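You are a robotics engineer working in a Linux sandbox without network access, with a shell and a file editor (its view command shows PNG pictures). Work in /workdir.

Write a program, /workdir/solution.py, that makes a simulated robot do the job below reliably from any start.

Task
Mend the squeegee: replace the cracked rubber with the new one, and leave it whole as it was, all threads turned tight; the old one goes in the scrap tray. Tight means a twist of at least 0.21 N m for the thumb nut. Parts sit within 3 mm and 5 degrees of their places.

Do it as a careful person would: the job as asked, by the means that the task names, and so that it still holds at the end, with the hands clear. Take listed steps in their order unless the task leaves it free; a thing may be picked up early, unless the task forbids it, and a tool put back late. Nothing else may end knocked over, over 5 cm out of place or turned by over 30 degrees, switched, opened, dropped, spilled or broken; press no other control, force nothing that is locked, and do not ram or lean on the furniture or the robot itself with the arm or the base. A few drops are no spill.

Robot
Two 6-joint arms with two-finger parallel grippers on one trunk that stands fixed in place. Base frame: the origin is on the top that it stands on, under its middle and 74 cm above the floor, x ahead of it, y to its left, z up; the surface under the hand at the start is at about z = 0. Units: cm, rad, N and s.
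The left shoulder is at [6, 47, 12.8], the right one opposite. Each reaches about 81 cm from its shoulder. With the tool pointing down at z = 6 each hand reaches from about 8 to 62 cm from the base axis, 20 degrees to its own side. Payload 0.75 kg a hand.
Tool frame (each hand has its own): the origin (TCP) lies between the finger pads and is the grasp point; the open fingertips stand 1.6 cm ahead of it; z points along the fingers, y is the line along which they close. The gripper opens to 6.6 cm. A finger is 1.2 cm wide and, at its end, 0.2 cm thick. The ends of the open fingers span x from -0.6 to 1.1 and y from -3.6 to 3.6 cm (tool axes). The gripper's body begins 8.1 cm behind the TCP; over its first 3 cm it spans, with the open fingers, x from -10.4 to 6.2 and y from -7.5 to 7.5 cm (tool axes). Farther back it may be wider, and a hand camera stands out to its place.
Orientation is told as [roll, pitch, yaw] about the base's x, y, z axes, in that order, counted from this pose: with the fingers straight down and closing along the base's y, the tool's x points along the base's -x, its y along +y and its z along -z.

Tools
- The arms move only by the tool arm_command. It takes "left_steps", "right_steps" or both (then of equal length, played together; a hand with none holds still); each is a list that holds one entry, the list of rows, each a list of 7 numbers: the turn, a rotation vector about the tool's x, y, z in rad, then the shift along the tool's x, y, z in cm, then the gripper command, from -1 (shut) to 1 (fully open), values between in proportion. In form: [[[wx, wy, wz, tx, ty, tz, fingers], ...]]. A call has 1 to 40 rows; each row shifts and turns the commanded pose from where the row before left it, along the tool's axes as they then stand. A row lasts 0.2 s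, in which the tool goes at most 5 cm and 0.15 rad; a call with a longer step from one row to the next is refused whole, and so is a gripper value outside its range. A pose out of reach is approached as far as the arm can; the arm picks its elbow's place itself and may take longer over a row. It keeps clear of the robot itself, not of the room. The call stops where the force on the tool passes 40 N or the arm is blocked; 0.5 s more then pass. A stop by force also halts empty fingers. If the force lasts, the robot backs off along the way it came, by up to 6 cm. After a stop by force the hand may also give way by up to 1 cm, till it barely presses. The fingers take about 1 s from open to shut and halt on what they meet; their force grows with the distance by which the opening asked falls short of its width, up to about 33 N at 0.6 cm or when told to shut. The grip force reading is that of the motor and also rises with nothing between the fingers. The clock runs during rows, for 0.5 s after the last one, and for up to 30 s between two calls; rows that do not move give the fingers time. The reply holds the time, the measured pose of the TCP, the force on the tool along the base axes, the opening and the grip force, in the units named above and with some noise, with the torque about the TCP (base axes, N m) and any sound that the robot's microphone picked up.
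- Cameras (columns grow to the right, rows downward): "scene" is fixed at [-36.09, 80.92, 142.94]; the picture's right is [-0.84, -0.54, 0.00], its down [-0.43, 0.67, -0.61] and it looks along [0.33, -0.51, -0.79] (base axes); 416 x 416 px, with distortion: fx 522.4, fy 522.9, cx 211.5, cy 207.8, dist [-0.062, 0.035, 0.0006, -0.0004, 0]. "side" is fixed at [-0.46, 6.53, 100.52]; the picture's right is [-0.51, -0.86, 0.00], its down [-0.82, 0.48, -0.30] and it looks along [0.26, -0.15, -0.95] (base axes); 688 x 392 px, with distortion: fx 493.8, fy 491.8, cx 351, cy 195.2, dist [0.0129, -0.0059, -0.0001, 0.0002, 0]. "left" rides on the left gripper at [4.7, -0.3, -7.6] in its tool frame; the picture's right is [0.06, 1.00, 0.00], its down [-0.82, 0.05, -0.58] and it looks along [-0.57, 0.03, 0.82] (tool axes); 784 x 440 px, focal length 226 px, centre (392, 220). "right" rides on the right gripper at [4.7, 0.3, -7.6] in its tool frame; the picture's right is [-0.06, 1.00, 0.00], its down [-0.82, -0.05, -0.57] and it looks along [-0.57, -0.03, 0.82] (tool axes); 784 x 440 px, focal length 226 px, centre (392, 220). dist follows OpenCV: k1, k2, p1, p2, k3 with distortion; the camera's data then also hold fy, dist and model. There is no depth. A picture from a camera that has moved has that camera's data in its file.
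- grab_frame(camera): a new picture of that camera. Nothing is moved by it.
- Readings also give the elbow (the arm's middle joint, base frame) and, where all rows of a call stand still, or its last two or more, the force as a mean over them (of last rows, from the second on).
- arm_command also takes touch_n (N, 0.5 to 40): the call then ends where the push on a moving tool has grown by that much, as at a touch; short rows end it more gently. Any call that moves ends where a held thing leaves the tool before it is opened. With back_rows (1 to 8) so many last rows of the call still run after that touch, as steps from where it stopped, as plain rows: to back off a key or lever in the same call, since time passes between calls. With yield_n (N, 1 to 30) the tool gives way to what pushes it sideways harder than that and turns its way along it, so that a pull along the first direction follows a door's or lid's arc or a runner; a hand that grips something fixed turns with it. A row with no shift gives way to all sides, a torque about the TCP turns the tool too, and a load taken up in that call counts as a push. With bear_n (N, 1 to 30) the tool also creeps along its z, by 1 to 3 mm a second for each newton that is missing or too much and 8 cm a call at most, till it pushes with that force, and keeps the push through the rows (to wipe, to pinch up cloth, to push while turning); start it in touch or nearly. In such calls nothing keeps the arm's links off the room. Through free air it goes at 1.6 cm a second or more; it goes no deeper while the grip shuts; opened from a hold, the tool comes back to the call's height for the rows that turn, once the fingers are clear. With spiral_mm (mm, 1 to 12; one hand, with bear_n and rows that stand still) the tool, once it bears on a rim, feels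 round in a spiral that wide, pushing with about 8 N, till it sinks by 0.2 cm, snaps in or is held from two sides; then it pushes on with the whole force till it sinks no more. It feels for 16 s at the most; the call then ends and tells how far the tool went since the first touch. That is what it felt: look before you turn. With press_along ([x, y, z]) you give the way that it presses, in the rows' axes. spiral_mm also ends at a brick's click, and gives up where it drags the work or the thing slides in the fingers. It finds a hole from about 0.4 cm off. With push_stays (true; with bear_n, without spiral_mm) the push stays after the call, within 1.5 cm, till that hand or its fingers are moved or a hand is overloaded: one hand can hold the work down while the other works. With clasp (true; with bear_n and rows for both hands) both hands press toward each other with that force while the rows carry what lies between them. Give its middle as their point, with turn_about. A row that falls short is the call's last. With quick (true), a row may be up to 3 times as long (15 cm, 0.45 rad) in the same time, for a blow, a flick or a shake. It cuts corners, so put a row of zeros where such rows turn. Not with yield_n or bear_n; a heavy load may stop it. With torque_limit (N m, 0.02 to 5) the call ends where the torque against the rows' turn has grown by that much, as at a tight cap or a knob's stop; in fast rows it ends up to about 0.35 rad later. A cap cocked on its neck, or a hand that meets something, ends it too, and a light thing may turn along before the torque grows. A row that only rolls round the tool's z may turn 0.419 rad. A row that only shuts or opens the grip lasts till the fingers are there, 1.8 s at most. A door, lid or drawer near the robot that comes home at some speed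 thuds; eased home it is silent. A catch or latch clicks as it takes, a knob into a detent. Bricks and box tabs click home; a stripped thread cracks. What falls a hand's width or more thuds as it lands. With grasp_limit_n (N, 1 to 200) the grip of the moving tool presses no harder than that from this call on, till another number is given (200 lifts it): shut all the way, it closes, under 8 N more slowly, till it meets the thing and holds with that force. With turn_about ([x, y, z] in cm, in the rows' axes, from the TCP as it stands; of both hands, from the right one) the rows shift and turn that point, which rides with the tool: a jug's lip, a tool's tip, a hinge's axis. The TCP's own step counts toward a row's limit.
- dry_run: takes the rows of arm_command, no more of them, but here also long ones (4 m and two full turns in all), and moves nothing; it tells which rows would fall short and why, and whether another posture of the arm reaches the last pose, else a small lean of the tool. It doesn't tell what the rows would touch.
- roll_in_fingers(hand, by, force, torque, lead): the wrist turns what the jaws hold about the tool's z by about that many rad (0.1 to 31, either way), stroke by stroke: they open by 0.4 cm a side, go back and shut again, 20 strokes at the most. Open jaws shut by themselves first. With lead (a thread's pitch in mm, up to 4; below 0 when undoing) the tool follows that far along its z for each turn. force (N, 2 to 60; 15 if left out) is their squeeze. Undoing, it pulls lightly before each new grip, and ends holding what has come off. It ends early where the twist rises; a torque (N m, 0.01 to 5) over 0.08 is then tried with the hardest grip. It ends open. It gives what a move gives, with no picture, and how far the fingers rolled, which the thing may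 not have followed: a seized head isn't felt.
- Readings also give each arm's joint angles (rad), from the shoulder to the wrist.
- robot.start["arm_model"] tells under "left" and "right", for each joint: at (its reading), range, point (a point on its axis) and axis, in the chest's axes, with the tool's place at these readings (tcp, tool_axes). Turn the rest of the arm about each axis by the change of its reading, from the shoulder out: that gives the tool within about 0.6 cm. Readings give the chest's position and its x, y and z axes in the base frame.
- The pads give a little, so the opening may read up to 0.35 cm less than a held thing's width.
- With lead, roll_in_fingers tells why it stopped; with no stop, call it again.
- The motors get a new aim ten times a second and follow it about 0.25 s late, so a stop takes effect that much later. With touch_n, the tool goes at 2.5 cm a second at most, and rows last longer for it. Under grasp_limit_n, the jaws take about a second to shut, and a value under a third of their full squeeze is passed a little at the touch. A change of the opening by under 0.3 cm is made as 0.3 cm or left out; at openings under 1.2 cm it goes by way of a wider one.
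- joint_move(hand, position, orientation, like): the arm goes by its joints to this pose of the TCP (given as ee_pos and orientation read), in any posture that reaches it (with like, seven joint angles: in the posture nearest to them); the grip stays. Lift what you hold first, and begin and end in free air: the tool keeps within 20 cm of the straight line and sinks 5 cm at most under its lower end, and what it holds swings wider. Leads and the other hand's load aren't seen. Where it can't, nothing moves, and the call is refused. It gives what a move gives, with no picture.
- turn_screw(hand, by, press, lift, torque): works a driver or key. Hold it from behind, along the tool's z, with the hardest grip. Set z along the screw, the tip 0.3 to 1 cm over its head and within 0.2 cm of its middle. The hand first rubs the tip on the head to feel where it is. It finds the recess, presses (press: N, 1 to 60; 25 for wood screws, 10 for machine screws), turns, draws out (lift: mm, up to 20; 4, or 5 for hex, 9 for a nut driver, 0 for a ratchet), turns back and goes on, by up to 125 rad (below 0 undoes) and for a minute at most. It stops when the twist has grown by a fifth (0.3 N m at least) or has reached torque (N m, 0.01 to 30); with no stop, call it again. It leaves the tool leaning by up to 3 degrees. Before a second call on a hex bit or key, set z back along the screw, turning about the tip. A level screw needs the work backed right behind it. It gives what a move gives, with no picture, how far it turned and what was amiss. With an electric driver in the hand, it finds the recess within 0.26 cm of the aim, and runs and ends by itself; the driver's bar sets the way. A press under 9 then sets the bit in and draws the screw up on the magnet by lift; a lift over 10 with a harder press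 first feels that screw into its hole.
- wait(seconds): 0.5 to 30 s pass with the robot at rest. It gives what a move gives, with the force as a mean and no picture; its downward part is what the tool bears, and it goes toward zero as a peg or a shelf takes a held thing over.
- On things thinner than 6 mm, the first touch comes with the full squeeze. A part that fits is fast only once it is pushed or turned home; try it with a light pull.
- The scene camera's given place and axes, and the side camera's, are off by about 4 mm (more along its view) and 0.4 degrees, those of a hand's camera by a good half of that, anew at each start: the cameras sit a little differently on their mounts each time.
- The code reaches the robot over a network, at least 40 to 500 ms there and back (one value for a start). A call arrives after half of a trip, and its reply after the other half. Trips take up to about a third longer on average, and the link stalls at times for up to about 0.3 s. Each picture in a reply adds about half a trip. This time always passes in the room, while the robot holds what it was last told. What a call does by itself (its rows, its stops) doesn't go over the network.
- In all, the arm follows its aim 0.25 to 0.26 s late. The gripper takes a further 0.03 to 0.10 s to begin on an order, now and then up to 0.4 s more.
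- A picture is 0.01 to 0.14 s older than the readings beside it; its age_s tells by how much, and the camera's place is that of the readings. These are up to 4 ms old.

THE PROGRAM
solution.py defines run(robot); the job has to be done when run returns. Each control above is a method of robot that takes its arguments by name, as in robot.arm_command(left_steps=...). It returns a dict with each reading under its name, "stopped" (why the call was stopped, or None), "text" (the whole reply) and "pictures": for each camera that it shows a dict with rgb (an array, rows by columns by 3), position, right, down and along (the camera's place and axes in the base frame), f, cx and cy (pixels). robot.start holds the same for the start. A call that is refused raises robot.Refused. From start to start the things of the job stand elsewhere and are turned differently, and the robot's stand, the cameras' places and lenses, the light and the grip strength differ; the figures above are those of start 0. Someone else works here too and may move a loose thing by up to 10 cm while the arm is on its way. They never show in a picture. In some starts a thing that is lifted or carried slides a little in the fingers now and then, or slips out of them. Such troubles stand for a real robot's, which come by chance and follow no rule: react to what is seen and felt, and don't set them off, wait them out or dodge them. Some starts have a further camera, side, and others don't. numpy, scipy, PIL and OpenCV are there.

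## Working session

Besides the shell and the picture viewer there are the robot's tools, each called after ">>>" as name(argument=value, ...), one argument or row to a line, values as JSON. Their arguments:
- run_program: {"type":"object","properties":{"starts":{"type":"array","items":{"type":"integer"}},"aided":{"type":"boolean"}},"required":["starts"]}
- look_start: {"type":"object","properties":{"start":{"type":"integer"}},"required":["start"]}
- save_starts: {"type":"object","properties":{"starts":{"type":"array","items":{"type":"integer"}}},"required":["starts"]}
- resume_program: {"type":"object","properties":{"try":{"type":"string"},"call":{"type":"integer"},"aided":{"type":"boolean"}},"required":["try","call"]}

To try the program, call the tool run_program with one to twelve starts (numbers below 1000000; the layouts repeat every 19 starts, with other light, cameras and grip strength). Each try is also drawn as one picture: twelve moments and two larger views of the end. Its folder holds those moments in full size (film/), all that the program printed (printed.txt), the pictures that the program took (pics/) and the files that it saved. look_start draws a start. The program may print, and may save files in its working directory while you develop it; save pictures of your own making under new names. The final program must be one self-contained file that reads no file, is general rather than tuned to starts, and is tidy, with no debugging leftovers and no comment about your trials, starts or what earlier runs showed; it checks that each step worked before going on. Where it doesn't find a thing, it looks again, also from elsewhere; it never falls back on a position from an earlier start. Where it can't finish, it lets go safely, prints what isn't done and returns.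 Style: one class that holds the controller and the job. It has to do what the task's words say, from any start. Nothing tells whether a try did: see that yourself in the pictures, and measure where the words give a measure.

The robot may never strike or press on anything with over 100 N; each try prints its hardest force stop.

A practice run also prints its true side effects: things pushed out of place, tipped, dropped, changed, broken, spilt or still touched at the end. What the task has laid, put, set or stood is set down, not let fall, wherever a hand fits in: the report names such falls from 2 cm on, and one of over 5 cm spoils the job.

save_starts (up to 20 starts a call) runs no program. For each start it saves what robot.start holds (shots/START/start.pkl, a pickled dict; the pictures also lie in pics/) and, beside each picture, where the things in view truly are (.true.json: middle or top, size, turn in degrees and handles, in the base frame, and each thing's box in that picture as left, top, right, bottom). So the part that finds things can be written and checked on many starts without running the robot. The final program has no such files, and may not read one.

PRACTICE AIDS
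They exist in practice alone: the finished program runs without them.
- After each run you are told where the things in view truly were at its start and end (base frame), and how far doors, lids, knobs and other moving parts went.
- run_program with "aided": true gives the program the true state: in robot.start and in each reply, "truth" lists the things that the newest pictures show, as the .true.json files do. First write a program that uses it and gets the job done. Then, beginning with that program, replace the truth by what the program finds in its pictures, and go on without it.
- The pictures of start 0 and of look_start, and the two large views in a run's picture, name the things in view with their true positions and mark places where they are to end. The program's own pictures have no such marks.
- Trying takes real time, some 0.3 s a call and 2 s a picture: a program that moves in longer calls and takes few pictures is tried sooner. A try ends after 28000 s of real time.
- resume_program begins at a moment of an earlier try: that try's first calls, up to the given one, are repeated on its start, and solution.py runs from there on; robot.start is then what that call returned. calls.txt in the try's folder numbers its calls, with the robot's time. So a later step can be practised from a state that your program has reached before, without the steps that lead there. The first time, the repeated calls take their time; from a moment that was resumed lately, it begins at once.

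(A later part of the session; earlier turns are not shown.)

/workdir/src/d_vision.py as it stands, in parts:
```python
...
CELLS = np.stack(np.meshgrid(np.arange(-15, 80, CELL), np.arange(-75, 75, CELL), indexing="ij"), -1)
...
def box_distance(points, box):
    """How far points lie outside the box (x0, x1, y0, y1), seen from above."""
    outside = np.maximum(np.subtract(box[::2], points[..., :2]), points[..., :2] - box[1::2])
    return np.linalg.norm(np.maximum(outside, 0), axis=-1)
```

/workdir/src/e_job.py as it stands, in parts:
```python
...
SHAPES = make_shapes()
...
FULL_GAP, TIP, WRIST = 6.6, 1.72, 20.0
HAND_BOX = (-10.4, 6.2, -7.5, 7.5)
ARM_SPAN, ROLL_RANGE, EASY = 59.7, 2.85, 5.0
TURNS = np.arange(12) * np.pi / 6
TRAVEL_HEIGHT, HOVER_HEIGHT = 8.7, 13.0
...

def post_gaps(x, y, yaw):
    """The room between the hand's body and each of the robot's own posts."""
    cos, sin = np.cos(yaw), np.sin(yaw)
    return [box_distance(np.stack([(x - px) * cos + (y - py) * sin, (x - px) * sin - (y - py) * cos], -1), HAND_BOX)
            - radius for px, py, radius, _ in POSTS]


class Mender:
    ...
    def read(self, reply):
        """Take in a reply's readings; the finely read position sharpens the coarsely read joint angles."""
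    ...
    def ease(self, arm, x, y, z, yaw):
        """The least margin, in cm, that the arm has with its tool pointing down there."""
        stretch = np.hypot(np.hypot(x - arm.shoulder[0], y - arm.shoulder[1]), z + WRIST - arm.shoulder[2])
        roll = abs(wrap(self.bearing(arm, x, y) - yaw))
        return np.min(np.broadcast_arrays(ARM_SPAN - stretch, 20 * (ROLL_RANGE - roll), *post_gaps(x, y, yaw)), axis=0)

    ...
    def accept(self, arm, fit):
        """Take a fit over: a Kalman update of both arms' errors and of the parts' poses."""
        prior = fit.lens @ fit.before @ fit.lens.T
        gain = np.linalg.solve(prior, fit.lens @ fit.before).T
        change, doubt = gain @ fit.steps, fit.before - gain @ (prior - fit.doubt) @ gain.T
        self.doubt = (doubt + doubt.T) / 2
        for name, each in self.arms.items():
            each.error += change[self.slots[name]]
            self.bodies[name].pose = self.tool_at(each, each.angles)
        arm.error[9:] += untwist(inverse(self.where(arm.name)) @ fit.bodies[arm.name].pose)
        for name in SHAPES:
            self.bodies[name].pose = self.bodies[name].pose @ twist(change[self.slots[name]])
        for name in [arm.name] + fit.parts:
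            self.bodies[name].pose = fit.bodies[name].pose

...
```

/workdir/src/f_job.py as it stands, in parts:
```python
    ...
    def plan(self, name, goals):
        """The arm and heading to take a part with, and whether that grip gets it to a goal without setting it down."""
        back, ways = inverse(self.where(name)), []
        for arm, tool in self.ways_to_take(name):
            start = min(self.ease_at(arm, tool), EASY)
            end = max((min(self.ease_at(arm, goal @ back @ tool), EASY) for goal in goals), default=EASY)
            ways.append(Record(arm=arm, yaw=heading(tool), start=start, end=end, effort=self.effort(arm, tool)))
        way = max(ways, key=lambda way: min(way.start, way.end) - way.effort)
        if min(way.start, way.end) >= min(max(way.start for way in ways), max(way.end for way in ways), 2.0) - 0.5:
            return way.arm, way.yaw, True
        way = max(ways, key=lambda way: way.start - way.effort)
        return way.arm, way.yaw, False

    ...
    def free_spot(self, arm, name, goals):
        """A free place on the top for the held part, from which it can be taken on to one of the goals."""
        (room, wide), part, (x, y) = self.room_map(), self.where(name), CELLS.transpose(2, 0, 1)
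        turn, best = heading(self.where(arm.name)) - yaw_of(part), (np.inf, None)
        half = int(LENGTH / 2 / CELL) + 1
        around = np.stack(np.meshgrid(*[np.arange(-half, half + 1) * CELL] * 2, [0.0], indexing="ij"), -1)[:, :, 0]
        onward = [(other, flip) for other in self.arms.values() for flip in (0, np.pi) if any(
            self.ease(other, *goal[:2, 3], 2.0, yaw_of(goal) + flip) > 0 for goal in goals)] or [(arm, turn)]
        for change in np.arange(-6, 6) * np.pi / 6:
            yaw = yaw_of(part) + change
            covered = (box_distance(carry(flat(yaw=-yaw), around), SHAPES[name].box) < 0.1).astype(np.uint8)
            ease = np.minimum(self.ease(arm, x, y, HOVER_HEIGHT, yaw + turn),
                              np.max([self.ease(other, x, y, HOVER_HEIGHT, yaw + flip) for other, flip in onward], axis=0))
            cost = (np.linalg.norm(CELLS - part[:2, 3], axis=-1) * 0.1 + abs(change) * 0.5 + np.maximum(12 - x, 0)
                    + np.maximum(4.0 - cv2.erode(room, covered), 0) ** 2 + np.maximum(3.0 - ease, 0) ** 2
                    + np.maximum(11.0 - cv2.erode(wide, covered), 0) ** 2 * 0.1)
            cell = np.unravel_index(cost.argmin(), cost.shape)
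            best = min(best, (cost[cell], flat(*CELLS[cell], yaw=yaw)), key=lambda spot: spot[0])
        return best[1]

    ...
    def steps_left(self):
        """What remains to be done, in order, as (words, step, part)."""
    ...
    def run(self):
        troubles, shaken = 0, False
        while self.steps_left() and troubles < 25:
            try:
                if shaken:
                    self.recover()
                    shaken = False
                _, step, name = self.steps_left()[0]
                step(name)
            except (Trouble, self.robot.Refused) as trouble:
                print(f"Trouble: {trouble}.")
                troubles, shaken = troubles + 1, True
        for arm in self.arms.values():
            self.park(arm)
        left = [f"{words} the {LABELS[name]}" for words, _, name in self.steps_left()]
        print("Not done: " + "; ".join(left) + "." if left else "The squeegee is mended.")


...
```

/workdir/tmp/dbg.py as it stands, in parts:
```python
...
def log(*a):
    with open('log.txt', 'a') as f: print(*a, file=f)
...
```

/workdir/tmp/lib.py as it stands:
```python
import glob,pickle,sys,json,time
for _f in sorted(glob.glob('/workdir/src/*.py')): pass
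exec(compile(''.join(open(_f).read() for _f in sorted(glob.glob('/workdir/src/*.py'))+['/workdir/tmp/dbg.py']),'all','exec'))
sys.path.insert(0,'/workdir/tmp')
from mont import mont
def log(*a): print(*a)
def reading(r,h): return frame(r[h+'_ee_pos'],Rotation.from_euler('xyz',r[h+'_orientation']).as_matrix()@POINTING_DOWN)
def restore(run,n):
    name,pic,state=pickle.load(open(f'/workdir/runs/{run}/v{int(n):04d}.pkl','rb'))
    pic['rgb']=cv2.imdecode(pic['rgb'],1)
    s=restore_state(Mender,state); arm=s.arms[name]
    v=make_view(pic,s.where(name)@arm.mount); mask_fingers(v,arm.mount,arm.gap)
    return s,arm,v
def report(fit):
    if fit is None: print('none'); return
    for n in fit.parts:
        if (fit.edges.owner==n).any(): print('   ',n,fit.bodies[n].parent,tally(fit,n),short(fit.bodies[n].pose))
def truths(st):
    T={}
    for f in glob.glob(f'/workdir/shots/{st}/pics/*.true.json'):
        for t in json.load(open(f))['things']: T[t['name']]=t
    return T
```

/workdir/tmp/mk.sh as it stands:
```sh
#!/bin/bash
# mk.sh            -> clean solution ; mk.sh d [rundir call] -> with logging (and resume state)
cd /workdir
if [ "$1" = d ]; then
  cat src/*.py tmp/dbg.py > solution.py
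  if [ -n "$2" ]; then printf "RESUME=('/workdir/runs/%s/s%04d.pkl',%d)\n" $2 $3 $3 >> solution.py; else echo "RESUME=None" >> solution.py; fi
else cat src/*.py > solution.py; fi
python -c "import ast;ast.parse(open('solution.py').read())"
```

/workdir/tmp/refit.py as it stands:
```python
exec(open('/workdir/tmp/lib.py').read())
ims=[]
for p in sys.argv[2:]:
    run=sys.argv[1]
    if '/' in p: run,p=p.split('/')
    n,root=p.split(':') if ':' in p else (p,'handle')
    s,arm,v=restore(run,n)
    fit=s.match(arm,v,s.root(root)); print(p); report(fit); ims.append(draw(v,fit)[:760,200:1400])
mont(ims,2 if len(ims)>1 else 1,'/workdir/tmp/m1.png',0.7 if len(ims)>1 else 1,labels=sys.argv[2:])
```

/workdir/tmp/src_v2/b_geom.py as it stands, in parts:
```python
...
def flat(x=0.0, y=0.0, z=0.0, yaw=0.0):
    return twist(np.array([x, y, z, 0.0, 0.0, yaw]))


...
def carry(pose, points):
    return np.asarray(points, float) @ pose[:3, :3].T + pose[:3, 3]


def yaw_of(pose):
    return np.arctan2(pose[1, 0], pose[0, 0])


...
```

```bash
cd /workdir && python - <<'E'
p='/workdir/src/f_job.py'; s=open(p).read()
old=s[s.index("        onward = [(other, flip)"):s.index("        for change in np.arange(-6, 6)")]
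new='''        ends = [(max(self.ease(other, *carry(goal, (0, 0, TIP)), yaw_of(goal) + flip) for goal in goals), other, flip)
                for other in self.arms.values() for flip in (0, np.pi) if goals] or [(EASY, arm, turn)]
        onward = [(other, flip) for end, other, flip in ends if end >= min(max(end[0] for end in ends), ENOUGH)]
'''
s=s.replace(old,new)
s=s.replace("max(way.end for way in ways), 2.0) - 0.5:","max(way.end for way in ways), ENOUGH) - 0.7:")
s=s.replace('''        troubles, shaken = 0, False
        while self.steps_left() and troubles < 25:
            try:''','''        shaken = False
        for _ in range(45):
            if not self.steps_left():
                break
            try:''').replace("troubles, shaken = troubles + 1, True","shaken = True")
open(p,'w').write(s)
p='/workdir/src/e_job.py'; s=open(p).read()
s=s.replace("ARM_SPAN, ROLL_RANGE, EASY = 59.7, 2.85, 5.0\n","ARM_SPAN, ROLL_RANGE = 59.7, 2.85\nEASY, ENOUGH = 5.0, 2.0  # margins of reach\n")
open(p,'w').write(s)
E
tmp/mk.sh d; OMP_NUM_THREADS=1 timeout 560 python tmp/mock.py 2>&1 | sed 's/\[-2.9,2.9\]//g' | uniq -c | grep -v mended | grep -E '\*|Trouble|Error' | cut -c1-200
```

```text
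      1 3 t 828 calls 377 nut0:r nut1:r strip:r old:r* old:l new:r strip:r nut0:r nut0:r nut1:r nut1:r nut0:r nut1:r [] 0
      1 2 t 816 calls 378 nut0:r nut1:r strip:r old:r* old:l new:r strip:r nut0:r nut0:r nut1:r nut1:r nut0:r nut1:r [] 0
      1 9 t 812 calls 375 nut0:r nut1:r strip:r old:r* old:l new:r strip:r nut0:r nut0:r nut1:r nut1:r nut0:r nut1:r [] 0
      1 10 t 847 calls 402 nut0:r nut1:r[-2.1,2.1] strip:r old:r* old:l new:r strip:r nut0:r nut0:r nut1:r nut1:r[-2.1,2.1] nut0:r nut1:r[-2.1,2.1] [] 0
      1 12 t 811 calls 375 nut0:r nut1:r strip:r old:r* old:l new:r strip:r nut0:r nut0:r nut1:r nut1:r nut0:r nut1:r [] 0
      1 15 t 812 calls 376 nut0:l nut1:l strip:l old:l new:r* new:l strip:l nut0:l nut0:l nut1:l nut1:l nut0:l nut1:l [('joint', [0.98, 0.83, 0.28, 0.0, 2.04, 0.98])] 1
      1 13 t 809 calls 375 nut0:r nut1:r strip:r old:r* old:l new:r strip:r nut0:r nut0:r nut1:r nut1:r nut0:r nut1:r [] 0
      1 18 t 814 calls 375 nut0:r nut1:r strip:r old:r* old:l new:r strip:r nut0:r nut0:r nut1:r nut1:r nut0:r nut1:r [] 0
```

View /workdir/tmp/m1.png

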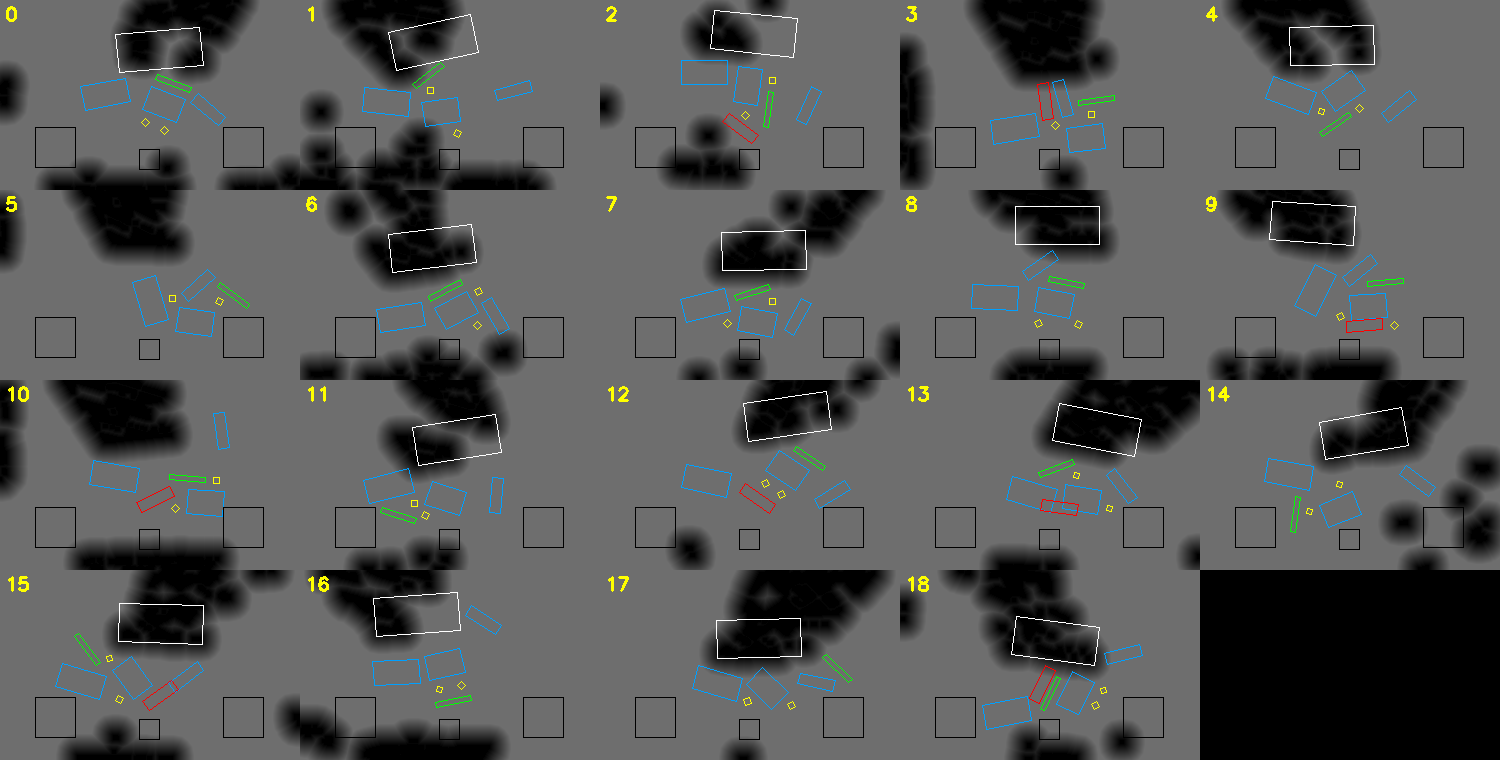

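```bash
cd /workdir && python - <<'E'
p='/workdir/src/f_job.py'; s=open(p).read()
old=s[s.index("        for change in np.arange(-6, 6)"):s.index("            cell = np.unravel_index(cost.argmin()")]
new='''        shared = np.max([np.linalg.norm(CELLS - each.shoulder[:2], axis=-1) for each in self.arms.values()], axis=0) < ARM_SPAN + 2
        general = 0.1 * np.linalg.norm(CELLS - part[:2, 3], axis=-1) + np.maximum(12 - x, 0) + 1.5 * shared
        for change in np.arange(-12, 12) * np.pi / 12:
            yaw = yaw_of(part) + change
            covered = (box_distance(carry(flat(yaw=-yaw), around), SHAPES[name].box) < 0.1).astype(np.uint8)
            ease = np.minimum(self.ease(arm, x, y, TIP, yaw + turn),
                              np.max([self.ease(other, x, y, TIP, yaw + flip) for other, flip in onward], axis=0))
            cost = (general + 0.5 * abs(change) + shortfall(cv2.erode(room, covered), 4.0, 1.5)
                    + shortfall(ease, 4.0, 1.2) / 2 + shortfall(cv2.erode(wide, covered), 11.0, 3.0) / 10)
'''
s=s.replace(old,new)
open(p,'w').write(s)
p='/workdir/src/e_job.py'; s=open(p).read()
s=s.replace("EASY, ENOUGH = 5.0, 2.0","EASY, ENOUGH = 5.0, 1.5")
s=s.replace('''def post_gaps(''','''def shortfall(margin, wanted, needed):
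    """A cost that grows gently as a margin falls below what is wanted, and steeply below what is needed."""
    return np.maximum(wanted - margin, 0) ** 2 + 100 * np.maximum(needed - margin, 0)


def post_gaps(''')
s=s.replace('''            each.error += change[self.slots[name]]
''','''            each.error += change[self.slots[name]]
            each.shoulder = each.chain.points[1] + each.error[6:9]
''')
open(p,'w').write(s)
E
tmp/mk.sh d; OMP_NUM_THREADS=1 timeout 560 python tmp/mock.py 2 3 9 10 12 13 15 18 5 1 2>&1 | sed 's/\[-2.9,2.9\]//g' | uniq -c | grep -v mended | grep -E '\*|Trouble|Error' | cut -c1-200
```

```text
      1 2 t 818 calls 378 nut0:r nut1:r strip:r old:r* old:l new:r strip:r nut0:r nut0:r nut1:r nut1:r nut0:r nut1:r [] 0
      1 10 t 845 calls 402 nut0:r nut1:r[-2.1,2.1] strip:r old:r* old:l new:r strip:r nut0:r nut0:r nut1:r nut1:r[-2.1,2.1] nut0:r nut1:r[-2.1,2.1] [] 0
      1 3 t 838 calls 378 nut0:r nut1:r strip:r old:r* old:l new:r strip:r nut0:r nut0:r nut1:r nut1:r nut0:r nut1:r [] 0
      1 12 t 811 calls 375 nut0:r nut1:r strip:r old:r* old:l new:r strip:r nut0:r nut0:r nut1:r nut1:r nut0:r nut1:r [] 0
      1 15 t 813 calls 376 nut0:l nut1:l strip:l old:l new:r* new:l strip:l nut0:l nut0:l nut1:l nut1:l nut0:l nut1:l [('joint', [0.98, 0.83, 0.28, 0.0, 2.04, 0.98])] 1
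      1 13 t 809 calls 375 nut0:r nut1:r strip:r old:r* old:l new:r strip:r nut0:r nut0:r nut1:r nut1:r nut0:r nut1:r [] 0
      1 18 t 804 calls 375 nut0:r nut1:r strip:r old:r* old:l new:r strip:r nut0:r nut0:r nut1:r nut1:r nut0:r nut1:r [] 0
```

View /workdir/tmp/m1.png

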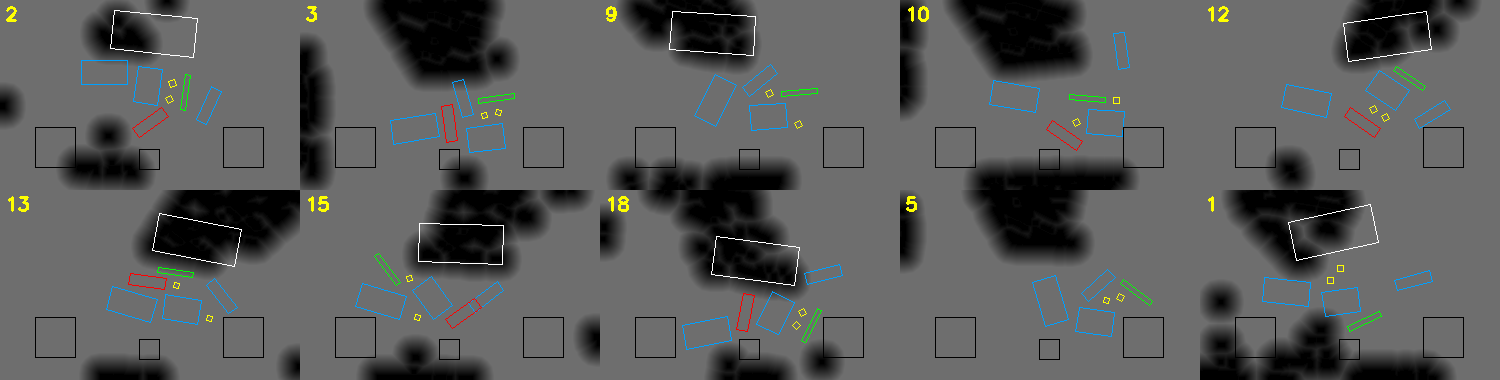

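>>> run_program(
  starts=[0,9],
  aided=true,
)

```text
start 0: the program ran to its end; ended at 807 s after 465 calls; force stops 0; side effects: none; picture: runs/015_start0/film.png
truly, at the start (base frame, cm): squeegee handle middle [28.7, -7.6, 2.2], turned -112.0 degrees; new rubber middle [24.9, -29.3, 0.5], turned -131.0 degrees; clamp strip middle [25.7, -6.5, 2.2], turned -112.0 degrees; thumb nut middle [27.5, -1.8, 3.3], turned -112.0 degrees; thumb nut middle [23.8, -11.1, 3.3], turned -112.0 degrees; cracked rubber middle [24.4, -5.9, 1.4], turned -112.0 degrees; scrap top [32.6, 21.9, 0.4], turned -79.0 degrees; scrap tray middle [32.6, 21.9, 1.3], turned -79.0 degrees; squeegee leaflet middle [54.8, -5.0, 13.3], turned -85.0 degrees
truly, at the end (base frame, cm): squeegee handle middle [28.0, -9.2, 2.2], turned -107.0 degrees; new rubber middle [24.9, -29.3, 0.5], turned -131.0 degrees; clamp strip middle [24.9, -8.3, 2.2], turned -107.0 degrees; thumb nut middle [37.5, -16.7, 0.8], turned -126.0 degrees; thumb nut middle [20.1, -21.9, 0.8], turned 9.0 degrees; cracked rubber middle [23.6, -7.9, 1.4], turned -107.0 degrees; scrap top [32.6, 21.9, 0.4], turned -79.0 degrees; scrap tray middle [32.6, 21.9, 1.3], turned -79.0 degrees
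d be.
Trouble: the clamp strip doesn't show where it should be.
Trouble: the clamp strip doesn't show where it should be.
Trouble: the clamp strip doesn't show where it should be.
Trouble: the clamp strip doesn't show where it should be.
Trouble: the clamp strip doesn't show where it should be.
Trouble: the clamp strip doesn't show where it should be.
Trouble: the clamp strip doesn't show where it should be.
Trouble: the clamp strip doesn't show where it should be.
Trouble: the clamp strip doesn't show where it should be.
Trouble: the clamp strip doesn't show where it should be.
Trouble: the clamp strip doesn't show where it should be.
Trouble: the clamp strip doesn't show where it should be.
Trouble: the clamp strip doesn't show where it should be.
Trouble: the clamp strip doesn't show where it should be.
Trouble: the clamp strip doesn't show where it should be.
Trouble: the clamp strip doesn't show where it should be.
Trouble: the clamp strip doesn't show where it should be.
Trouble: the clamp strip doesn't show where it should be.
Trouble: the clamp strip doesn't show where it should be.
Trouble: the clamp strip doesn't show where it should be.
Trouble: the clamp strip doesn't show where it should be.
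Trouble: the clamp strip doesn't show where it should be.
Trouble: the clamp strip doesn't show where it should be.
Trouble: the clamp strip doesn't show where it should be.
Trouble: the clamp strip doesn't show where it should be.
Trouble: the clamp strip doesn't show where it should be.
Trouble: the clamp strip doesn't show where it should be.
Trouble: the clamp strip doesn't show where it should be.
Trouble: the clamp strip doesn't show where it should be.
Trouble: the clamp strip doesn't show where it should be.
Trouble: the clamp strip doesn't show where it should be.
Trouble: the clamp strip doesn't show where it should be.
Trouble: the clamp strip doesn't show where it should be.
Trouble: the clamp strip doesn't show where it should be.
Trouble: the clamp strip doesn't show where it should be.
Trouble: the clamp strip doesn't show where it should be.
Trouble: the clamp strip doesn't show where it should be.
Trouble: the clamp strip doesn't show where it should be.
Not done: take off the clamp strip; scrap the cracked rubber; fit the new rubber; fit the clamp strip; fit the first thumb nut; screw down the first thumb nut; fit the second thumb nut; screw down the second thumb nut; tighten again the first thumb nut; tighten again the second thumb nut.

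start 9: the program ran to its end; ended at 1051 s after 553 calls; force stops 0; side effects: none; picture: runs/015_start9/film.png
truly, at the start (base frame, cm): squeegee handle middle [22.7, -9.4, 2.2], turned -86.0 degrees; new rubber middle [39.5, -5.2, 0.5], turned 129.0 degrees; clamp strip middle [19.5, -9.6, 2.2], turned -86.0 degrees; thumb nut middle [19.2, -4.6, 3.3], turned -86.0 degrees; thumb nut middle [19.8, -14.6, 3.3], turned -86.0 degrees; cracked rubber middle [18.1, -9.7, 1.4], turned -86.0 degrees; scrap top [29.7, 16.9, 0.4], turned 153.0 degrees; scrap tray middle [29.7, 16.9, 1.3], turned 153.0 degrees; squeegee leaflet middle [63.2, 18.4, 13.3], turned -94.0 degrees
truly, at the end (base frame, cm): squeegee handle middle [23.3, -9.2, 2.2], turned -84.0 degrees; new rubber middle [17.9, -10.5, 2.8], turned -84.0 degrees; clamp strip middle [29.7, -23.8, 0.4], turned -129.0 degrees; thumb nut middle [33.3, -10.8, 0.8], turned 73.0 degrees; thumb nut middle [11.5, -22.1, 0.8], turned 75.0 degrees; cracked rubber middle [29.3, 16.6, 0.9], turned 153.0 degrees; scrap top [29.7, 16.9, 0.4], turned 153.0 degrees; scrap tray middle [29.7, 16.9, 1.3], turned 153.0 degrees
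Trouble: the cracked rubber doesn't show where it should be.
Trouble: the right arm was stopped (stopped in row 11 (right hand): the held thing left the tool; the commanded pose is now the measured one).
Trouble: the new rubber can't be found.
Trouble: the new rubber can't be found.
Trouble: the new rubber can't be found.
Trouble: the new rubber can't be found.
Trouble: the new rubber can't be found.
Trouble: the new rubber can't be found.
Trouble: the new rubber can't be found.
Trouble: the new rubber can't be found.
Trouble: the new rubber can't be found.
Trouble: the new rubber isn't where it was.
Trouble: the new rubber isn't where it was.
Trouble: the new rubber isn't where it was.
Trouble: the new rubber isn't where it was.
Trouble: the new rubber isn't where it was.
Trouble: the new rubber isn't where it was.
Trouble: the new rubber isn't where it was.
Trouble: the new rubber isn't where it was.
Trouble: the new rubber isn't where it was.
Trouble: the new rubber isn't where it was.
Trouble: the new rubber isn't where it was.
Trouble: the new rubber isn't where it was.
Trouble: the new rubber isn't where it was.
Not done: fit the new rubber; fit the clamp strip; fit the first thumb nut; screw down the first thumb nut; fit the second thumb nut; screw down the second thumb nut; tighten again the first thumb nut; tighten again the second thumb nut.
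```

```bash
cd /workdir; cat > tmp/lg.sh <<'E'
#!/bin/bash
# lg.sh run from to [pattern to drop]
awk -v a=$2 -v b=$3 '/^#[0-9]+ /{n=substr($1,2)+0} n>=a && n<=b' /workdir/runs/$1/log.txt | grep -vE "${4:-TRUE}" | cut -c1-210
E
chmod +x tmp/lg.sh; grep -E '^(==|!!|   ->)' runs/015_start0/log.txt | head -40 | cut -c1-150 | paste -sd' ' | cut -c1-2500; echo; grep -E '^(==|!!|   ->)' runs/015_start9/log.txt | head -95 | cut -c1-150| paste -sd' ' | cut -c1-3500
```

```text
== find tray @0 == sight left tray @4    -> True == find new @5 == sight right new @9    -> True == find handle @10 == sight right handle @13    -> True == unscrew nut0 @14 == stroke_range nut0 @14    -> ['right', np.float64(-1.05), np.float64(2.85)] == approach right nut0 -1.338904978081379 @14 == sight right handle @16    -> True == comes_off right nut0 @101    -> True == free_spot right nut0 () @104    -> [31.0, -9.5, 0.0, 0.0, 0.0, 134.08] == set_down right nut0 .. @106 == unscrew nut1 @115 == stroke_range nut1 @115    -> ['right', np.float64(-2.85), np.float64(2.85)] == approach right nut1 -1.590036844300054 @115 == sight right handle @117    -> True == comes_off right nut1 @170    -> True == free_spot right nut1 () @173    -> [15.0, -18.5, 0.0, 0.0, 0.0, -139.29] == set_down right nut1 .. @175 == take_off strip @184 == plan strip .. @184    -> ['right', np.float64(1.4835902413098607), True] == approach right strip 1.4835902413098607 @184 == sight right handle @186    -> True !! TROUBLE in approach the clamp strip doesn't show where it should be == recover @190 == take_off strip @191

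== find tray @0 == sight left tray @4    -> True == find new @5 == sight right new @9    -> True == find handle @10 == sight right handle @13    -> True == unscrew nut0 @14 == stroke_range nut0 @14    -> ['right', np.float64(-2.85), np.float64(2.85)] == approach right nut0 -1.5944673845287043 @14 == sight right handle @16    -> True == comes_off right nut0 @78    -> True == free_spot right nut0 () @81    -> [34.0, -11.0, 0.0, 0.0, 0.0, -94.47] == set_down right nut0 .. @83 == unscrew nut1 @93 == stroke_range nut1 @93    -> ['right', np.float64(-2.85), np.float64(2.85)] == approach right nut1 -1.6918000937331834 @93 == sight right handle @95    -> True == comes_off right nut1 @151    -> True == free_spot right nut1 () @154    -> [12.0, -22.0, 0.0, 0.0, 0.0, -130.7] == set_down right nut1 .. @156 == take_off strip @165 == plan strip .. @165    -> ['right', np.float64(1.6863768673655655), True] == approach right strip 1.6863768673655655 @165 == sight right handle @167    -> True == free_spot right strip () @176    -> [30.5, -24.0, 0.0, 0.0, 0.0, -128.1] == set_down right strip .. @178 == deliver old @187 == plan old .. @187    -> ['right', np.float64(1.6899134859453075), False] == approach right old 1.6899134859453075 @187 == sight right handle @189    -> True == free_spot right old .. @200    -> [15.5, 7.0, 0.0, 0.0, 0.0, 171.64] == set_down right old .. @202 == deliver old @211 == plan old .. @211    -> ['left', np.float64(6.146834775151429), True] == approach left old 6.146834775151429 @211 == sight left old @215    -> True == peek left old tray .. @225 == sight left tray @228    -> True == set_down left old .. tray @229 !! TROUBLE in set_down the cracked rubber doesn't show where it should be == recover @237 == deliver new @237 == plan new .. @237    -> ['right', np.float64(5.386048973329469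), True] == approach right new 5.386048973329469 @237 == sight right new @240    -> True == slip_on right new @249 == peek right new handle .. @249 == sight right handle @252    -> True !! TROUBLE in slip_on the right arm was stopped (stopped in row 11 (right hand): the held thing left the tool; the commanded pose is now the measured  == recover @261 == find new @263 == sight right new @264    -> False !! TROUBLE in find the new rubber can't be found == recover @287 == find new @287 == sight right new @288    -> False !! TROUBLE in find the new rubber can't be found == recover @311 == find new @311 == sight right new @312    -> False !! TROUBLE in find the new rubber can't be found == recover @335 == find new @335 == sight right new @336    -> False == sight right new @360    -> False !! TROUBLE in find the new rubber can't be found == recover @361
```

```bash
cd /workdir && tmp/lg.sh 015_start0 1 34 'TRUE|       (old|strip|nut1)' | cut -c1-190; tmp/lg.sh 015_start0 186 190
```

```text
#1 grab scene
#2 grab side
#3 t=4.8 r 11  pos [30.11, -47.04, 23.5] q6 -0.01 F [3.3, 0.7, -0.1] Tz 0.02 gap 6.61 0.1   
     to [ 29.99 -47.02  24.  ] miss [-1.2 -0.2  5. ] mm [-11.  15.   0.]
#4 t=7.8 l 11  pos [31.43, 21.72, 12.86] q6 1.028 F [-0.2, -1.3, -1.3] Tz -0.02 gap 6.61 0.0   
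     to [31.54 21.64 13.  ] miss [0.9 1.1 1.4] mm [ 2. -2. -3.]
== sight left tray @4
#5 grab left
   fit tray  {'tray': '117/121+57/64'} tool [-0.54  0.57  0.11 -0.03 -0.02 -0.  ]
   fit tray guess {'tray': '117/121+57/64'} tool [-0.53  0.57  0.12 -0.03 -0.02 -0.  ]
       tray None [32.79, 22.2, -0.0, 0.0, 0.0, 99.46]
   -> True
== find new @5
#6 grab scene
#7 grab side
#8 t=13.5 l 12  pos [30.19, 46.44, 24.23] q6 -0.03 F [-5.4, 0.3, -2.7] Tz -0.01 gap 6.61 0.0   
     to [30.03 46.94 24.  ] miss [ 0.2  1.7 -1.2] mm [20. -4.  0.]
#9 t=20.4 r 30  pos [26.53, -30.28, 13.02] q6 -1.709 F [1.0, 2.7, -1.9] Tz 0.01 gap 6.61 0.0   
     to [ 26.61 -30.    13.  ] miss [ 1.2  2.6 -0.2] mm [-8. 13. -0.]
== sight right new @9
#10 grab right
   fit new  {'new': '109/109+38/78'} tool [-0.17 -0.88 -0.07  0.05 -0.02  0.02]
   fit new guess {'new': '109/109+38/78'} tool [-0.19 -0.88 -0.06  0.05 -0.02  0.02]
   fit new guess {'new': '109/109+64/78'} tool [-7.51 -0.98 -0.15  0.05 -0.03 -0.37]
       new None [19.78, -24.66, 0.0, 0.01, -0.14, -107.38]
   -> True
== find handle @10
#11 grab scene
#12 grab side
#13 t=31.1 r 28  pos [37.45, -13.46, 12.76] q6 1.613 F [-1.8, -2.0, -0.8] Tz 0.02 gap 6.61 0.1   
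     to [26.92 -6.67 13.  ] miss [-2.9  0.4 -1.1] mm [  4. -13.   4.]
== sight right handle @13
#14 grab right
   fit handle  {'handle': '0/47+0/62', 'old': '0/60+2/19', 'strip': '4/91+5/16', 'nut0': '0/0+0/76', 'nut1': '0/0+0/74'} tool [ 0.05  0.31  0.22 -0.    0.    0.  ]
   fit handle guess {'handle': '5/6+23/24', 'old': '3/3+3/3', 'strip': '1/1+1/1', 'nut0': '0/0+0/0', 'nut1': '0/0+0/0'} tool [-0.79  0.77  0.61 -0.   -0.    0.02]
   fit handle guess {'handle': '0/0+9/23', 'old': '13/13+11/13', 'strip': '0/29+0/8', 'nut0': '0/0+4/53', 'nut1': '0/0+0/0'} tool [ 2.33  0.48  0.37 -0.    0.   -0.08]
       handle None [15.46, -4.55, 0.0, -0.0, -0.0, -88.33]
   -> True
== unscrew nut0 @14
== stroke_range nut0 @14
   -> ['right', np.float64(-1.05), np.float64(2.85)]
== approach right nut0 -1.338904978081379 @14
#15 t=34.0 r 3  pos [37.43, -13.45, 12.76] q6 1.613 F [3.9, 3.9, 1.5] Tz 0.01 gap 3.88 0.0   
#16 t=37.5 r 13  pos [26.95, -8.42, 12.96] q6 2.8 F [0.8, 1.5, -1.7] Tz 0.0 gap 3.88 0.0   
     to [17.07 -3.03 13.  ] miss [-1.3  1.5  2.3] mm [ -6. -11.   3.]
== sight right handle @16
#17 grab right
   fit handle  {'handle': '33/35+3/78', 'old': '14/39+0/1', 'strip': '54/85+0/8', 'nut0': '0/0+12/74', 'nut1': '0/0+14/60'} tool [ 0.04 -0.05 -0.2  -0.01  0.    0.03]
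   fit handle guess {'handle': '38/38+59/60', 'old': '17/40+1/1', 'strip': '71/71+8/8', 'nut0': '0/0+66/76', 'nut1': '0/0+59/63'} tool [-0.49  0.99 -0.27 -0.03 -0.    0.05]
   fit handle guess {'handle': '9/38+6/56', 'old': '5/56+0/4', 'strip': '0/73+1/8', 'nut0': '0/0+1/52', 'nut1': '0/0+5/76'} tool [-1.12  3.45 -0.07 -0.01 -0.    0.07]
       handle None [17.26, -2.72, -0.0, -0.05, -0.02, -92.08]
       nut0 handle [-5.0, 0.0, 2.44, -0.01, -0.0, 0.01]
   -> True
#18 t=40.8 r 6  pos [27.32, -2.87, 8.44] q6 2.773 F [-2.4, -5.3, -2.5] Tz 0.01 gap 3.88 0.0   
     to [17.45  2.28  8.7 ] miss [-1.6  0.7  1.8] mm [ -6. -10.   2.]
#19 t=42.6 r 5  pos [27.22, -2.68, 7.8] q6 2.766 F [-0.8, -1.2, -2.7] Tz -0.01 gap 3.88 0.0   
     to [17.45  2.28  8.11] miss [ 0.4 -0.2  2.3] mm [-0. -7. -4.]
#20 grab right
   fit handle  {'handle': '19/19+70/75', 'old': '9/21+17/17', 'strip': '72/78+8/16', 'nut0': '0/0+66/68', 'nut1': '0/0+65/65'} tool [ 0.72 -0.92 -0.06 -0.   -0.    0.09]
       handle None [16.56, -2.09, 0.0, -0.03, -0.01, -97.48]
       nut0 handle [-5.0, 0.0, 2.56, 0.0, -0.02, 0.0]
#21 t=45.5 r 7  pos [28.13, -2.93, 4.64] q6 2.662 F [-1.1, -3.1, -1.1] Tz -0.03 gap 3.88 0.0   
     to [17.22  2.87  4.72] miss [-1.4  0.8 -0.6] mm [-3. -6.  1.]
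#22 grab right
   fit handle  {'handle': '24/25+65/71', 'old': '9/20+6/8', 'strip': '63/70+0/9', 'nut0': '0/0+71/73', 'nut1': '0/0+60/61'} tool [-0.04  0.88  0.01 -0.    0.01  0.01]
       handle None [17.4, -2.07, -0.0, -0.01, -0.02, -98.38]
       nut0 handle [-5.0, 0.0, 2.57, -0.01, -0.0, 0.0]
#23 t=47.8 r 3  pos [28.13, -2.81, 4.63] q6 2.662 F [2.2, 4.5, 0.5] Tz 0.0 gap 2.48 32.8   
#24 t=49.2 r 3  pos [28.14, -2.8, 4.63] q6 2.66 F [-3.3, -4.9, 13.9] Tz 0.0 gap 2.48 33.0   
#25 t=51.3 r 6  pos [28.21, -2.77, 4.61] q6 2.161 F [-2.7, -6.1, 14.2] Tz -0.07 gap 2.48 31.7   
#26 t=52.5 r 2  pos [28.23, -2.81, 4.62] q6 2.159 F [-4.7, -9.8, 0.1] Tz -0.03 gap 2.48 33.1   
#27 t=55.0 r 3  pos [28.26, -2.8, 4.61] q6 2.161 F [2.0, 4.1, 1.5] Tz 0.01 gap 3.88 0.0   
#28 t=56.3 r 2  pos [28.32, -2.79, 4.63] q6 2.845 F [2.9, 4.0, 0.4] Tz 0.04 gap 3.88 0.1   
#29 grab right
   fit handle  {'handle': '14/14+55/72', 'old': '9/16+11/17', 'strip': '64/71+8/8', 'nut0': '0/0+69/71', 'nut1': '0/0+73/74'} tool [ 0.01  0.01  0.04  0.   -0.    0.  ]
       handle None [17.58, -1.97, -0.0, -0.01, -0.02, -98.6]
       nut0 handle [-5.0, 0.0, 2.59, 0.0, -0.0, 0.0]
#30 t=58.8 r 5  pos [28.34, -2.79, 4.86] q6 2.841 F [3.3, 5.0, 2.2] Tz 0.0 gap 3.88 0.0   
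     to [18.33  2.98  4.76] miss [ 0.9  1.  -2.1] mm [-6.  5.  1.]
#31 t=60.7 r 5  pos [28.23, -3.0, 4.52] q6 2.831 F [-2.0, -2.7, -0.9] Tz 0.0 gap 3.88 0.0   
     to [18.33  2.98  4.76] miss [-1.3  0.3  1.5] mm [ 1. -5. -6.]
#32 t=62.5 r 5  pos [28.33, -2.9, 4.57] q6 2.838 F [1.4, 5.1, 0.5] Tz -0.04 gap 3.88 0.0   
     to [18.33  2.98  4.76] miss [-0.2  1.1  0.9] mm [-0.  1.  2.]
#33 t=64.2 r 3  pos [28.32, -2.91, 4.56] q6 2.838 F [0.6, 2.0, -0.5] Tz -0.02 gap 2.48 32.8   
#34 t=67.0 r 10  pos [28.17, -2.83, 4.63] q6 -1.037 F [-1.2, -0.7, 0.5] Tz 0.0 gap 2.48 33.0   
#186 t=357.0 r 22  pos [26.8, -11.13, 12.85] q6 -0.26 F [0.9, 2.1, 1.2] Tz 0.02 gap 3.6 0.0   
     to [18.72 -5.84 13.  ] miss [ 0.  -0.1  1.1] mm [ 6.  4. -3.]
== sight right handle @186
#187 grab right
   fit handle  {'handle': '35/35+45/62', 'old': '16/42+4/7', 'strip': '105/107+15/29'} tool [-0.    0.08 -0.04 -0.   -0.    0.  ]
   fit handle guess {'handle': '35/35+45/63', 'old': '16/38+4/4', 'strip': '105/108+7/24'} tool [-0.02  0.02 -0.04 -0.   -0.   -0.  ]
   fit handle guess {'handle': '4/37+5/60', 'old': '35/78+8/17', 'strip': '0/120+3/29'} tool [ 0.09 -0.7   0.1   0.    0.    0.01]
       handle None [16.95, -4.18, -0.0, -0.12, 0.07, -95.22]
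       old handle [-0.0, -1.38, 0.89, 0.0, -0.02, -0.05]
       strip handle [0.09, 0.01, 1.81, -0.03, -0.03, -0.08]
   -> True
#188 t=360.1 r 6  pos [25.52, -9.38, 8.57] q6 -0.204 F [-0.6, -2.1, -1.0] Tz -0.06 gap 3.6 0.0   
     to [16.96 -4.27  8.7 ] miss [ 0.9 -0.6  0.4] mm [1. 6. 4.]
#189 t=362.0 r 5  pos [25.42, -9.31, 7.08] q6 -0.208 F [-1.5, -4.5, -1.9] Tz -0.02 gap 3.6 0.0   
     to [16.96 -4.27  7.2 ] miss [0.5 0.6 0.2] mm [-3.  0.  1.]
#190 grab right
   fit handle  {'handle': '31/31+28/46', 'old': '11/26+8/8', 'strip': '101/105+7/26'} tool [-0.02 -0.    0.07 -0.   -0.   -0.  ]
!! TROUBLE in approach the clamp strip doesn't show where it should be
== recover @190
```

```bash
cd /workdir && ls runs/015_start0/v0*.pkl | sed 's/.*v0//;s/.pkl//' | head -45 | paste -sd' '; ls runs/015_start9/v0*.pkl | sed 's/.*v0//;s/.pkl//' | head -70 | paste -sd' '; python tmp/refit.py 015_start0 5:tray 10:new 187 190 > /dev/null
```

```text
005 010 014 017 020 022 029 038 046 053 060 068 074 080 086 092 098 103 109 115 118 121 123 130 136 142 149 155 162 168 172 178 184 187 190 194 197 201 204 208 211 215 218 222 225
005 010 014 017 020 022 030 037 043 050 056 062 069 075 080 087 093 096 099 101 109 116 123 129 135 143 149 153 159 165 168 171 173 176 181 187 190 193 195 200 205 211 216 219 221 225 228 229 231 237 241 244 246 249 252 253 256 258 260 265 272 275 278 281 284 287 289 296 299 302
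```

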